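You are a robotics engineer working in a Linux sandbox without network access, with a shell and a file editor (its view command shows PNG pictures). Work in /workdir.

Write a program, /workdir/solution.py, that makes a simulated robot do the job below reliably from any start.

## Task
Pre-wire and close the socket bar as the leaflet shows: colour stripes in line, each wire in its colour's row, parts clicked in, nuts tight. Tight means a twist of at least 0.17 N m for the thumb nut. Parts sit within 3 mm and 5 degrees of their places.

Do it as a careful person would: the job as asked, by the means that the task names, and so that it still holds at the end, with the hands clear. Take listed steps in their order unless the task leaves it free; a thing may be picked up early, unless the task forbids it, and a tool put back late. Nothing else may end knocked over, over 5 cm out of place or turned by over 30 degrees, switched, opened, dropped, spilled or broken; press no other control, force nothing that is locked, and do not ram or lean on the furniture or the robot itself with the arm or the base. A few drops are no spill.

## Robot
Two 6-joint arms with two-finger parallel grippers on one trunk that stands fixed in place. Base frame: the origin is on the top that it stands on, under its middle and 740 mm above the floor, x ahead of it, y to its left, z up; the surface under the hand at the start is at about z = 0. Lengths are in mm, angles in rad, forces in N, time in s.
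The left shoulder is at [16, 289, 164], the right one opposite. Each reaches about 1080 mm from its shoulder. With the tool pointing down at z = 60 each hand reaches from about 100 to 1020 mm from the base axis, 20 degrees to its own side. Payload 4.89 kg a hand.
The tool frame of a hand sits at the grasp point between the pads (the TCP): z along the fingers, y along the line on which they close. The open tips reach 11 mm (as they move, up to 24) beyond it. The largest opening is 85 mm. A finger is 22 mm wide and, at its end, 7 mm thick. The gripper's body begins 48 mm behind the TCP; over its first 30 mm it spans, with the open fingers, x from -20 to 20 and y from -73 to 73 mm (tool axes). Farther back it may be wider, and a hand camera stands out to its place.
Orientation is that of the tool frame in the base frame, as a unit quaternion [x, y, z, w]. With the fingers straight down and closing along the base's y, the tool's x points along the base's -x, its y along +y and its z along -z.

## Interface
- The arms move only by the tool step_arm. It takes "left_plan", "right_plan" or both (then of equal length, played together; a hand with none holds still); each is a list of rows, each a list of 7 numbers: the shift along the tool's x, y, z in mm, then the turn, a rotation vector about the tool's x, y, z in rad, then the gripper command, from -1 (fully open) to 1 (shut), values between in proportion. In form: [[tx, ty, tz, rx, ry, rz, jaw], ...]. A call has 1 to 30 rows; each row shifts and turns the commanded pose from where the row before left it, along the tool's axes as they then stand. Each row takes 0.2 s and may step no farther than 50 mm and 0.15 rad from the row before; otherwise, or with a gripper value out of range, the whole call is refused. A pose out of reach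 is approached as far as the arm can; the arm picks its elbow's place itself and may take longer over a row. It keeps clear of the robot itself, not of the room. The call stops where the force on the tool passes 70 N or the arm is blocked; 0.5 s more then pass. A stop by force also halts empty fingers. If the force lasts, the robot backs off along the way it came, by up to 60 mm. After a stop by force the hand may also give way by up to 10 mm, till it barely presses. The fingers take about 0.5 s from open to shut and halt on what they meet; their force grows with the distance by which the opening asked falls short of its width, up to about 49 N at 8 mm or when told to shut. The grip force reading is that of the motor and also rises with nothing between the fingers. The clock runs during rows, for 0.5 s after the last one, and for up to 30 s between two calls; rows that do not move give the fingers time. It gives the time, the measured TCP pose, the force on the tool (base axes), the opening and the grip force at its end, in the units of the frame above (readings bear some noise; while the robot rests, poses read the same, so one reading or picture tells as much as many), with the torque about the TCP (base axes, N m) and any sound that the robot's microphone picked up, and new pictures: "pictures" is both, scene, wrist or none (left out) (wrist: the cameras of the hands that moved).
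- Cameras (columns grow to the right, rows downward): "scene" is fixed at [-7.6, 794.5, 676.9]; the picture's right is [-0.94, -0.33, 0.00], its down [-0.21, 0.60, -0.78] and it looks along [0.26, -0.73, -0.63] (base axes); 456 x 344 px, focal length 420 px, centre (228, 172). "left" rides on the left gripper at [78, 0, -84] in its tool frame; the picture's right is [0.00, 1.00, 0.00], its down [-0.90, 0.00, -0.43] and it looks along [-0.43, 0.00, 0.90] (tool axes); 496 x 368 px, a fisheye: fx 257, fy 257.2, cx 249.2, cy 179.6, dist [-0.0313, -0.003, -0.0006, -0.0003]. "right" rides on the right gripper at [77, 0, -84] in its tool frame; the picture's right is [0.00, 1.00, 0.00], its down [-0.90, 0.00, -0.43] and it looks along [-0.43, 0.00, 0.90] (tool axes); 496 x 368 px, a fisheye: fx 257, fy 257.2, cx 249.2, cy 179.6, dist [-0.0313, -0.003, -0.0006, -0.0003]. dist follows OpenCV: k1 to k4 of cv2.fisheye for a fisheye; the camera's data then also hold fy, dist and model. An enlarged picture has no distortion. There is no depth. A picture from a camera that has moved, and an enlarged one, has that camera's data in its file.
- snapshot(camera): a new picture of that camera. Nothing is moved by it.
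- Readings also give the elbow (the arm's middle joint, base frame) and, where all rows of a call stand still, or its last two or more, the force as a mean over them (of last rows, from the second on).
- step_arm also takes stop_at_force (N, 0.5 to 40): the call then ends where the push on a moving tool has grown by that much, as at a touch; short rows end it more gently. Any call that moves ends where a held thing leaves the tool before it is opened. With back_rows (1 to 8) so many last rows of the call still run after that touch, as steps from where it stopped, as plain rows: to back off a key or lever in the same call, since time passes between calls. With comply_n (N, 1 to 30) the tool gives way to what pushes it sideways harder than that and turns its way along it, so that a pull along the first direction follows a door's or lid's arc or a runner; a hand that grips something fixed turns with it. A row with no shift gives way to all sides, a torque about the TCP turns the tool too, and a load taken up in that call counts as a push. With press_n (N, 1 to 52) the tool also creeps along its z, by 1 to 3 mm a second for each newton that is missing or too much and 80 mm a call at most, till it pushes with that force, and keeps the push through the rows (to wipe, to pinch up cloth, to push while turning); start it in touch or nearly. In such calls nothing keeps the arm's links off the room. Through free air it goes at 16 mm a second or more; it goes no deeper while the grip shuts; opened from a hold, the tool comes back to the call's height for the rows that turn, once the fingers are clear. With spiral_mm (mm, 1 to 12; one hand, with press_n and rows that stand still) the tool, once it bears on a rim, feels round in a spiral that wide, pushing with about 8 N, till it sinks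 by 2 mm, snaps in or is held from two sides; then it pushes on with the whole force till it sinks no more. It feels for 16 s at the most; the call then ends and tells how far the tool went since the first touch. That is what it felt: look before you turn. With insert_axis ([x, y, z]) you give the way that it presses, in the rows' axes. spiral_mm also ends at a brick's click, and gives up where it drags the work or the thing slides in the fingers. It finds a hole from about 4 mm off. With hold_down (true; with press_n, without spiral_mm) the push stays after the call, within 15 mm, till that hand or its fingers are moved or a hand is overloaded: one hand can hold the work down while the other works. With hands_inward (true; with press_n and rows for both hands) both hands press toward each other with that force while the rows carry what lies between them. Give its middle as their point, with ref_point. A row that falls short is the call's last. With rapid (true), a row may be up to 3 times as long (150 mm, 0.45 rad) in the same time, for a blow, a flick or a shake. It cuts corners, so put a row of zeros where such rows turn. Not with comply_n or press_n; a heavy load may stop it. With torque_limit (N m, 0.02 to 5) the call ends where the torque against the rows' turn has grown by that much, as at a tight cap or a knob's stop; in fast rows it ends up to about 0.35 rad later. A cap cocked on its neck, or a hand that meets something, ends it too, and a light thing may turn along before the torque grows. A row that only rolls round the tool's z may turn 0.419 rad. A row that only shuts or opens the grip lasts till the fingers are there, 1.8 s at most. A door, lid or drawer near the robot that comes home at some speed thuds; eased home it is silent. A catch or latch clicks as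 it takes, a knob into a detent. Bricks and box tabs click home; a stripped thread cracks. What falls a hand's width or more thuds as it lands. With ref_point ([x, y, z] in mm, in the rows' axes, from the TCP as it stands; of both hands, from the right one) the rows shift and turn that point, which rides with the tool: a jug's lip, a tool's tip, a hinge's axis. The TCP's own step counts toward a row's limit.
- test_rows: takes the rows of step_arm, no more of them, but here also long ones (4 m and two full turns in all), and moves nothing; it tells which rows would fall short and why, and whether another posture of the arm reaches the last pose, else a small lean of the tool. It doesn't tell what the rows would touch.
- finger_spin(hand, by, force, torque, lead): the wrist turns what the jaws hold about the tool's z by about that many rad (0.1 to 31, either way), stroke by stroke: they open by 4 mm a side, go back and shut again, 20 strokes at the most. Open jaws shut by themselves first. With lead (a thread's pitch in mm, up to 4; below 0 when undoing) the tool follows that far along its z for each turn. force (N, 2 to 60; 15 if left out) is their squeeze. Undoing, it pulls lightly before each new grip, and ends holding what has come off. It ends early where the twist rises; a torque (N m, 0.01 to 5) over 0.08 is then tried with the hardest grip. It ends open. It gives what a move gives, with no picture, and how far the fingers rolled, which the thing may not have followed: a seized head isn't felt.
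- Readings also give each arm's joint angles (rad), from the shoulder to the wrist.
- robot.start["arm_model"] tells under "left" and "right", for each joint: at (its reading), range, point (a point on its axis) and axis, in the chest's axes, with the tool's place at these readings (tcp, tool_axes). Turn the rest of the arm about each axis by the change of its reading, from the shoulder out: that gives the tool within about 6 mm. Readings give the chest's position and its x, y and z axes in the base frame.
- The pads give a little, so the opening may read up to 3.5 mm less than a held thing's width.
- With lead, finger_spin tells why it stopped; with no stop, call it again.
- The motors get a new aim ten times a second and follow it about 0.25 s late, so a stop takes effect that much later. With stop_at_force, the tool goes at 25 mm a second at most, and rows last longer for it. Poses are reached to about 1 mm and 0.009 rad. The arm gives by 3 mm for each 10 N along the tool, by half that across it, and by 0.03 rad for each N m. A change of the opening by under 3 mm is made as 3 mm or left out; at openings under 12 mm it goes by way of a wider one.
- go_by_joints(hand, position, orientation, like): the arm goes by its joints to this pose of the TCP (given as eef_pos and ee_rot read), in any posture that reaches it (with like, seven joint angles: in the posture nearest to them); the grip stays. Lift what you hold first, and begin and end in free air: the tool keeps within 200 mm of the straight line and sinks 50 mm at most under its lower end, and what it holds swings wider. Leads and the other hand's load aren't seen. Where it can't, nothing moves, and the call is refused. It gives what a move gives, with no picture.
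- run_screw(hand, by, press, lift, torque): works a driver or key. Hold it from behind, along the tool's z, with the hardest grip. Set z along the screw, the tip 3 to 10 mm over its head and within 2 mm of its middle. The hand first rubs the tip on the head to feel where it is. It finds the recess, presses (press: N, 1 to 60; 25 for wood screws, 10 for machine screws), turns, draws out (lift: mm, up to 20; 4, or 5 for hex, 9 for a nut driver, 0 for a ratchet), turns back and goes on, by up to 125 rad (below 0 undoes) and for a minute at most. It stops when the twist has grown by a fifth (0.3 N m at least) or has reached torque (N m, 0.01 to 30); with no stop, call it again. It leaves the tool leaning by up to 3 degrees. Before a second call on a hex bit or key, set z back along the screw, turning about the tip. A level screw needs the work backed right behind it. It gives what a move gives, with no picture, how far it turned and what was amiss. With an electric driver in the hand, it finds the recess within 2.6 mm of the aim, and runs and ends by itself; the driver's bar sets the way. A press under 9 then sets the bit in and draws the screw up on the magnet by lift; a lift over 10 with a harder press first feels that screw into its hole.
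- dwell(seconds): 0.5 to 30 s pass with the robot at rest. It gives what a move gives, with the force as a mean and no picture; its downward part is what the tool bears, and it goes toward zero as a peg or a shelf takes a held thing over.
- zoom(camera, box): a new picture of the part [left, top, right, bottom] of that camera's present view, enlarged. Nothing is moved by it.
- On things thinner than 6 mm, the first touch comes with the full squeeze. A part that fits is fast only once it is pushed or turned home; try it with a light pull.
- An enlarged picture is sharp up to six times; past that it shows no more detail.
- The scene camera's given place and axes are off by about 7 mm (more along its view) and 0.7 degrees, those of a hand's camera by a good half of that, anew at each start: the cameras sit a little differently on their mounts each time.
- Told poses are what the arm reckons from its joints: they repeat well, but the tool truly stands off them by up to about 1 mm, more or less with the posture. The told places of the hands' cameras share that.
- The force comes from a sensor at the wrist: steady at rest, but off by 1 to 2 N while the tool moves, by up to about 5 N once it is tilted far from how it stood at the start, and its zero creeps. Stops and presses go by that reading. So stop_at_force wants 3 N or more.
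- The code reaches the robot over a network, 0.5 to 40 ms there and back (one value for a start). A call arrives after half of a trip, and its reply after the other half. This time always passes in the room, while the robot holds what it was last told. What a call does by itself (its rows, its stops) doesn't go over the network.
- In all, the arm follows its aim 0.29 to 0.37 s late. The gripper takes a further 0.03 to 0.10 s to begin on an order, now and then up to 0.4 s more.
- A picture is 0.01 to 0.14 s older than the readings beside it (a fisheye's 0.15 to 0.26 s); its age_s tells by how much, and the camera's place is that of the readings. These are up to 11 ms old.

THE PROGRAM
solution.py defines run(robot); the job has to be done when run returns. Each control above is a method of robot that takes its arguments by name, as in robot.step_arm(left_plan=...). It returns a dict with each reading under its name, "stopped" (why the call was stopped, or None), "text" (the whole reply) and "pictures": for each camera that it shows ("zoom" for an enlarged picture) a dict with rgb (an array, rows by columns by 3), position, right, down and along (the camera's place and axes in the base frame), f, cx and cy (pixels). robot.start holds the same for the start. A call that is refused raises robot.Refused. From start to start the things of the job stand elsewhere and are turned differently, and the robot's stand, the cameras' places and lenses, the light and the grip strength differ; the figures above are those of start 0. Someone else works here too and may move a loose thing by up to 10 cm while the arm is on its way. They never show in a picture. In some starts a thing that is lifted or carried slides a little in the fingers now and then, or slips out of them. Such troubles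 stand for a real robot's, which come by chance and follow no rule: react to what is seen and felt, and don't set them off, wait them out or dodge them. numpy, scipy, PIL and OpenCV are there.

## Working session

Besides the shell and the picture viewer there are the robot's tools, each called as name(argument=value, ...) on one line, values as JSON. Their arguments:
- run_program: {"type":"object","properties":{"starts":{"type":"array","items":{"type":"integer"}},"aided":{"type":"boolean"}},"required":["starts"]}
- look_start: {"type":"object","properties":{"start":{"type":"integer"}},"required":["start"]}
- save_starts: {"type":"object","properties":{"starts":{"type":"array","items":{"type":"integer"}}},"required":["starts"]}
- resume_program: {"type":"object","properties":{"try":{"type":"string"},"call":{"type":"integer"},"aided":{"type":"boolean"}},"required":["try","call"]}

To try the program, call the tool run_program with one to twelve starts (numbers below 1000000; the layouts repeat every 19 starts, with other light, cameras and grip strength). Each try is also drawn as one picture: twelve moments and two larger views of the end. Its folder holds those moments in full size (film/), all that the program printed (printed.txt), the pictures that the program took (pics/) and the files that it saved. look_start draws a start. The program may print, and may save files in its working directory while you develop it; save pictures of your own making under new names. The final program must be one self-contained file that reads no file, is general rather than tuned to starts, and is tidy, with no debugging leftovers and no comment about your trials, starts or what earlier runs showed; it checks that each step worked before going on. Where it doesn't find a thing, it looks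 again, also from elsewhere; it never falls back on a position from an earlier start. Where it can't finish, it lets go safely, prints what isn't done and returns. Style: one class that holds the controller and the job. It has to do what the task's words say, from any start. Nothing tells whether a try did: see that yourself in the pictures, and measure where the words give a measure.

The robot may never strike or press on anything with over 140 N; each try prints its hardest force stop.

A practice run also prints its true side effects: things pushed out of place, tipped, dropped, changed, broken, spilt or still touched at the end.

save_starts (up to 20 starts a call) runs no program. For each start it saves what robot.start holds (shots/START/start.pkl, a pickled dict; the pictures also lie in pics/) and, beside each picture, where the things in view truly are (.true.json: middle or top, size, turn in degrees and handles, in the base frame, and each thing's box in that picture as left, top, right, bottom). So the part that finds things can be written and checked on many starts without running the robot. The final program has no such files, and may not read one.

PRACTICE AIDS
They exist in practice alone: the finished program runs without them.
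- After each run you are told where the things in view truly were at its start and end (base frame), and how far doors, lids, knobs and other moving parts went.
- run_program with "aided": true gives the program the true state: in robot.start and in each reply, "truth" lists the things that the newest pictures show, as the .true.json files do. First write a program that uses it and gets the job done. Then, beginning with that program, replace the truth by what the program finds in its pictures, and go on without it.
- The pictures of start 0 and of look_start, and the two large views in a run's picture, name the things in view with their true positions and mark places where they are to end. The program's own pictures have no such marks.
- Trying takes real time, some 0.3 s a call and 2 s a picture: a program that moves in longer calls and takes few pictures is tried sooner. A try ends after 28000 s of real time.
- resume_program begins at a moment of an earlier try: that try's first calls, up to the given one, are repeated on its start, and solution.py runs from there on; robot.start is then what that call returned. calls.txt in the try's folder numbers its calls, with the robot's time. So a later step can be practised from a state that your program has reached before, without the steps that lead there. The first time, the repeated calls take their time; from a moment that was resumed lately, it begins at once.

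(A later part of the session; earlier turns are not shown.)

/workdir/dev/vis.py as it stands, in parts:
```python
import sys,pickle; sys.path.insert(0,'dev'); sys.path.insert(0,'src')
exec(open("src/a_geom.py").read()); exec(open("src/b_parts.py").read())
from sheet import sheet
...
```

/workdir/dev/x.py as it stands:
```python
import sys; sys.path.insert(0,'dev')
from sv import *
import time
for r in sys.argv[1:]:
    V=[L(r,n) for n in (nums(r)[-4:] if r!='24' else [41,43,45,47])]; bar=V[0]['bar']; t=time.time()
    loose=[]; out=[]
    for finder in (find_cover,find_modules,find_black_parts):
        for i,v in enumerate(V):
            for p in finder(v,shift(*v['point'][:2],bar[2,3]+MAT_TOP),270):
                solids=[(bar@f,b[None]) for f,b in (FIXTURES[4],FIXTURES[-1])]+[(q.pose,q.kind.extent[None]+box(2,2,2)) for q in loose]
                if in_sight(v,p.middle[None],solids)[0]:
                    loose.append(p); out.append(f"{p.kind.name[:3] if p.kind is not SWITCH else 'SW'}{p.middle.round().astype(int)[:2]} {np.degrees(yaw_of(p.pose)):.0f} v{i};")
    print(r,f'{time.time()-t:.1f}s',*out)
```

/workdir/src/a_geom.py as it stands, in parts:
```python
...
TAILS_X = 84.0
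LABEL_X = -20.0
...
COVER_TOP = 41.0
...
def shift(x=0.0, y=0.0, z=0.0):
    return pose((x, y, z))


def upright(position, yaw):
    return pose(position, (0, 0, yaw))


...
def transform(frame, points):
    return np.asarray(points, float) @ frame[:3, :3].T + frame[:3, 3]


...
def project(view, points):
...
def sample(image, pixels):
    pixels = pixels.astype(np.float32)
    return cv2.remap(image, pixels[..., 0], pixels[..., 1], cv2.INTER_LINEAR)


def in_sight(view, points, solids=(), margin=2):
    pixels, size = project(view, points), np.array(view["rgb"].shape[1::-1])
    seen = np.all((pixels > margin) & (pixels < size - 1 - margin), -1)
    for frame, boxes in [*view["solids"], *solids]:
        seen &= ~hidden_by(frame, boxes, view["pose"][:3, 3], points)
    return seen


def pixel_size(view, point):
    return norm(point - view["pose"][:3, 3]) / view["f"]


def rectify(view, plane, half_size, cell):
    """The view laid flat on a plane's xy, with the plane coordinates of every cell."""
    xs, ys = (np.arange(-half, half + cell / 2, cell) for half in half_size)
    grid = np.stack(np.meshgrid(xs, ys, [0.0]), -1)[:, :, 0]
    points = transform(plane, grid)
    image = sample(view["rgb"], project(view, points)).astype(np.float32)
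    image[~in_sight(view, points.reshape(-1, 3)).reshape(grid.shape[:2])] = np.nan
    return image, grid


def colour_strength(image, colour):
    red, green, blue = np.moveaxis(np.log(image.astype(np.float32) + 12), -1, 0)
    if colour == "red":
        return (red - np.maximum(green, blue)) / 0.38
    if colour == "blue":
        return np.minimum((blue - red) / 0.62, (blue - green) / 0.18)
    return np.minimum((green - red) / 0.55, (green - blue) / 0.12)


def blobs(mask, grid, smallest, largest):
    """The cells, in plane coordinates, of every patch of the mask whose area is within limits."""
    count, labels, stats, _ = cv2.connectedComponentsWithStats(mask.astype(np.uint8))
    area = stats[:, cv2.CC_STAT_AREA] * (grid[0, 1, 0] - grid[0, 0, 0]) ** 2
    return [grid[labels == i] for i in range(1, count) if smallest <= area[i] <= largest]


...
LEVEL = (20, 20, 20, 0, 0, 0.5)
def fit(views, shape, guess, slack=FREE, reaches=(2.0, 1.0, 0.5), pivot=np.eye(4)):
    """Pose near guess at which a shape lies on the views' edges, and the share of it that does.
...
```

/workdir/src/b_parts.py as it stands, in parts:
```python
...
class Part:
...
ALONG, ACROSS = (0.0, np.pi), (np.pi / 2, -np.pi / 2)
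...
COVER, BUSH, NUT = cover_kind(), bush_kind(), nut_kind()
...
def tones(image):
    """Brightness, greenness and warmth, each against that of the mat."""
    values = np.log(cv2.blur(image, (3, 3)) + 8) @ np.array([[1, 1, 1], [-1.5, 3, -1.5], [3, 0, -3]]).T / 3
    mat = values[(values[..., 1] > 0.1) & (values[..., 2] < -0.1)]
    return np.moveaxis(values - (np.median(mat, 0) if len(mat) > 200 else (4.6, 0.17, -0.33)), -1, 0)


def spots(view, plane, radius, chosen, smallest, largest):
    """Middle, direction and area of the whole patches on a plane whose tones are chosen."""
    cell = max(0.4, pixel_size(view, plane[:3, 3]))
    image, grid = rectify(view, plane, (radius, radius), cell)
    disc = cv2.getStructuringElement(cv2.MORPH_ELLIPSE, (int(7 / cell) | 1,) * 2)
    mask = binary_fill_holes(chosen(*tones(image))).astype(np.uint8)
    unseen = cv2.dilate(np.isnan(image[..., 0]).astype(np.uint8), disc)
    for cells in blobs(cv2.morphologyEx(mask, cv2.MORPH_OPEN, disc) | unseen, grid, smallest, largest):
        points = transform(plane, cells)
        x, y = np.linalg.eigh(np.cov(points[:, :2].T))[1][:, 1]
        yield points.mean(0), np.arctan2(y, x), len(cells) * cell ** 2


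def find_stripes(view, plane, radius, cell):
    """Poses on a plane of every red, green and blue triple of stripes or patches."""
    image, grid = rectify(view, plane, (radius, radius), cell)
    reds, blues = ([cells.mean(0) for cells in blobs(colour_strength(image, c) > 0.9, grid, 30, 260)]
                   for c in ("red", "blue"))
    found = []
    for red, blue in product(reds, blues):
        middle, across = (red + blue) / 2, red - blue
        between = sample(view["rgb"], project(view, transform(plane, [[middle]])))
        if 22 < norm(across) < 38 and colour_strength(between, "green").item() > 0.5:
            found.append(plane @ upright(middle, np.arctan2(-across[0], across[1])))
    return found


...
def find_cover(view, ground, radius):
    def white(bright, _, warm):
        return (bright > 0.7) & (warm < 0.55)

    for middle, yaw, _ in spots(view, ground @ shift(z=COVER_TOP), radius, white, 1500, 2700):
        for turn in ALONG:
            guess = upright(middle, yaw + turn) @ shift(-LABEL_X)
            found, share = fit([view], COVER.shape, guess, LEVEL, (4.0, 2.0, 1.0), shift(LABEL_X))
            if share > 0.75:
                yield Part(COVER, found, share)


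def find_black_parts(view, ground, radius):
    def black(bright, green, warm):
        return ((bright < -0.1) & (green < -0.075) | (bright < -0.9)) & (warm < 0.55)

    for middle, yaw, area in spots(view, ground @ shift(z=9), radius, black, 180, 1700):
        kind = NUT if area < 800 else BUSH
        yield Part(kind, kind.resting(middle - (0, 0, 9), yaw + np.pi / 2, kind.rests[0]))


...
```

View /workdir/dev/a.png

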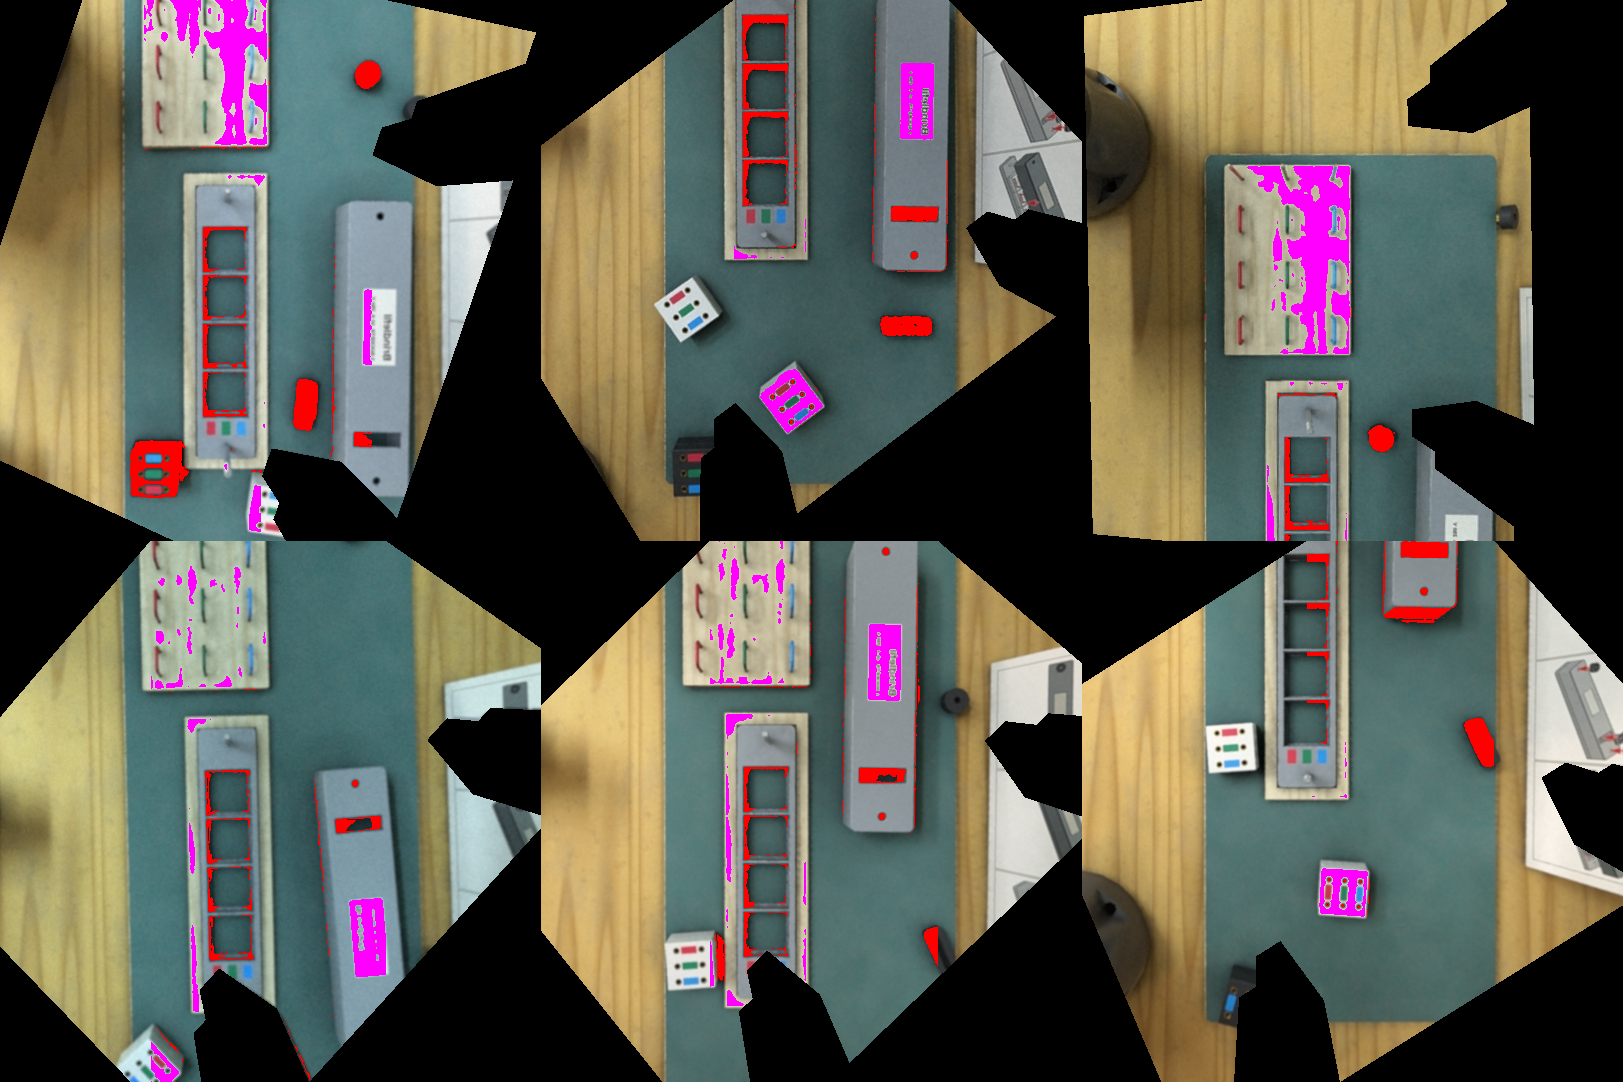

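```bash
cd /workdir && python3 - <<'EOF'
s=open('src/a_geom.py').read()
old=s[s.index("def rectify("):s.index("def colour_strength")]
new='''def rectify(view, plane, half_size, cell):
    """The view laid flat on a plane's xy, black where it shows nothing, and each cell's place."""
    xs, ys = (np.arange(-half, half + cell / 2, cell) for half in half_size)
    grid = np.stack(np.meshgrid(xs, ys, [0.0]), -1)[:, :, 0]
    points = transform(plane, grid)
    seen = in_sight(view, points.reshape(-1, 3)).reshape(*grid.shape[:2], 1)
    return (sample(view["rgb"], project(view, points)) + np.float32(0.1)) * seen, grid


'''
s=s.replace(old,new)
open('src/a_geom.py','w').write(s)
s=open('src/b_parts.py').read()
old=s[s.index("def spots("):s.index("def find_stripes")]
new='''def spots(view, plane, radius, masks, smallest, largest):
    """Middle, direction and area of the whole patches on a plane that masks picks by their tones."""
    cell = max(0.4, pixel_size(view, plane[:3, 3]))
    image, grid = rectify(view, plane, (radius, radius), cell)
    disc = cv2.getStructuringElement(cv2.MORPH_ELLIPSE, (int(7 / cell) | 1,) * 2)
    unseen = (image[..., 0] == 0).astype(np.uint8)
    for mask in masks(*tones(image)):
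        mask = cv2.morphologyEx(binary_fill_holes(mask & ~unseen).astype(np.uint8), cv2.MORPH_OPEN, disc)
        for cells in blobs(mask | cv2.dilate(unseen, disc), grid, smallest, largest):
            points = transform(plane, cells)
            x, y = np.linalg.eigh(np.cov(points[:, :2].T))[1][:, 1]
            yield points.mean(0), np.arctan2(y, x), len(cells) * cell ** 2


'''
s=s.replace(old,new)
s=s.replace("return (bright > 0.7) & (warm < 0.55)","return [(bright > level) & (warm < 0.45) for level in (0.5, 0.6, 0.7)]")
s=s.replace("return ((bright < -0.1) & (green < -0.075) | (bright < -0.9)) & (warm < 0.55)","return [((bright < -0.1) & (green < -0.075) | (bright < -0.9)) & (warm < 0.55)]")
open('src/b_parts.py','w').write(s)
EOF
python3 dev/x.py 24 25.20 25.21 25.24 25.25 25.30 25.31 25.32 25.34 25.35
```

```text
24 6.7s bac[428 149] 85 v1; soc[222 268] -133 v1; SW[312 375] -58 v2; soc[216 439] -83 v3; soc[343 465] 81 v3; thu[ 428 -271] -99 v0; thu[499 173] 171 v2;
25.20 7.5s bac[ 440 -110] 91 v1; SW[230  15] -0 v1; soc[346  50] 8 v2; soc[248 174] 108 v2; soc[144 270] 139 v3; thu[  90 -402] -169 v0; thu[ 444 -377] -78 v0; thu[ 101 -371] -110 v0; thu[ 493 -342] -78 v0; cab[380 -46] -174 v1;
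25.21 7.4s bac[389  39] 91 v1; soc[179  34] 19 v1; SW[258 221] 179 v2; soc[271 342] -125 v2; soc[185 412] -166 v3; thu[ 345 -343] -150 v0; thu[327 -86] -69 v1; cab[38 14] -159 v1; thu[204  49] -173 v2; cab[391 234] -89 v2;
25.24 7.4s bac[389 140] 91 v1; soc[210 341] 124 v2; soc[304 458] -117 v2; SW[200 441] 92 v3; soc[221 518] -116 v3; thu[ 342 -209] -79 v0; thu[412 -88] -70 v0; cab[41 17] -157 v1; cab[385 319] -161 v2;
25.25 8.2s bac[407 -51] 91 v0; soc[226 217] 176 v1; soc[335 355] 94 v2; SW[241 465] -75 v3; soc[273 538] 132 v3; thu[ 396 -243] -133 v0; thu[488 -39] -59 v0; thu[254 215] 177 v1; cab[475 211] 155 v2; thu[ 90 414] 177 v3;
25.30 7.9s bac[439 140] 91 v1; soc[335 356] 94 v2; soc[218 366] -68 v2; soc[340 470] -95 v2; SW[265 478] 67 v3; thu[ 461 -219] -98 v0; thu[393 -37] -61 v0; cab[440 335] -89 v2;
25.31 8.3s bac[440  39] 91 v1; soc[225 216] 145 v1; soc[326 304] 143 v2; SW[232 373] -180 v2; soc[299 450] -59 v3; thu[ 477 -281] -92 v0; thu[ 365 -197] -77 v0; cab[441 235] -90 v2;
25.32 7.0s bac[422 128] 76 v1; soc[210 242] -132 v1; SW[251 441] 92 v3; soc[260 514] -122 v3; soc[351 551] -74 v3; thu[ 438 -157] -86 v0; thu[356 -89] -83 v0; cab[406 341] 148 v2; thu[ 79 448] 180 v3;
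25.34 7.0s bac[440 -10] 91 v1; soc[234 155] -102 v1; SW[301 210] -15 v2; soc[222 366] -50 v2; soc[321 397] -49 v3; thu[ 101 -375] -115 v0; thu[ 500 -344] 177 v0; thu[ 374 -122] -61 v0; thu[260 152] 166 v1; cab[404 188] -116 v2; thu[246 180] -101 v3;
25.35 7.3s bac[440  -8] 91 v1; soc[201 135] 97 v1; soc[343 205] 146 v2; SW[216 269] 157 v2; soc[276 380] -156 v3; thu[ 104 -375] -115 v0; thu[ 461 -300] -88 v0; thu[ 377 -153] 138 v0; cab[472 187] -93 v2;
```

```bash
cd /workdir && python3 - <<'EOF'
s=open('src/b_parts.py').read()
s=s.replace("return [((bright < -0.1) & (green < -0.075) | (bright < -0.9)) & (warm < 0.55)]","return [(bright < -0.1) & (green < -0.075) & (warm < 0.55)]")
old=s[s.index("    for middle, yaw, _ in spots(view, ground @ shift(z=COVER_TOP)"):s.index("def find_black_parts")]
new='''    for middle, yaw, _ in spots(view, ground @ shift(z=COVER_TOP), radius, white, 1500, 2700):
        guesses = [upright(middle, yaw + turn) @ shift(-LABEL_X) for turn in ALONG]
        if all(in_sight(view, transform(guess, [(TAILS_X + 10, 0, 0)])) for guess in guesses):
            found, share = max((fit([view], COVER.shape, guess, LEVEL, (4.0, 2.0, 1.0), shift(LABEL_X))
                                for guess in guesses), key=lambda result: result[1])
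            if share > 0.75:
                yield Part(COVER, found, share)


'''
s=s.replace(old,new)
open('src/b_parts.py','w').write(s)
EOF
sed -i 's/if in_sight(v,p.middle\[None\],solids)\[0\]:/if p.middle[0]>125 and in_sight(v,p.middle[None],solids)[0]:/' dev/x.py; python3 dev/x.py 24 25.20 25.21 25.24 25.25 25.30 25.31 25.32 25.34 25.35 | sed 's/soc[^;]*;//g; s/SW[^;]*;//'
```

```text
24 6.2s bac[421 112] -95 v2;     thu[ 428 -271] -99 v0; thu[499 173] 171 v2; cab[441 283] -91 v2;
25.20 6.7s bac[ 440 -110] 91 v1;     thu[ 444 -377] -78 v0; thu[ 493 -342] -78 v0; cab[380 -46] -174 v1;
25.21 6.3s bac[390  40] 91 v2;     thu[ 345 -343] -150 v0; thu[326 -87] -71 v1; cab[391 234] -89 v2;
25.24 6.1s bac[390 141] 91 v2;     thu[ 342 -209] -79 v0; thu[412 -88] -70 v0; cab[385 319] -161 v2;
25.25 6.8s bac[408 -50] 91 v1;     thu[ 396 -243] -133 v0; thu[488 -39] -58 v0; cab[475 211] 155 v2;
25.30 6.3s bac[439 140] 91 v1;     thu[ 461 -219] -98 v0; thu[393 -37] -61 v0; cab[440 335] -89 v2;
25.31 6.2s bac[440  40] 91 v2;     thu[ 477 -281] -92 v0; thu[ 365 -197] -77 v0; cab[441 235] -90 v2;
25.32 6.1s bac[413  89] -104 v2;     thu[ 438 -157] -86 v0; thu[356 -89] -82 v0; cab[406 341] 148 v2;
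25.34 5.8s bac[440 -10] 91 v2;     thu[ 500 -344] 177 v0; thu[ 374 -122] -52 v0; cab[404 188] -116 v2;
25.35 6.7s bac[440  -8] 91 v1;     thu[ 461 -300] -88 v0; thu[ 377 -153] 138 v0; cab[472 187] -93 v2;
```

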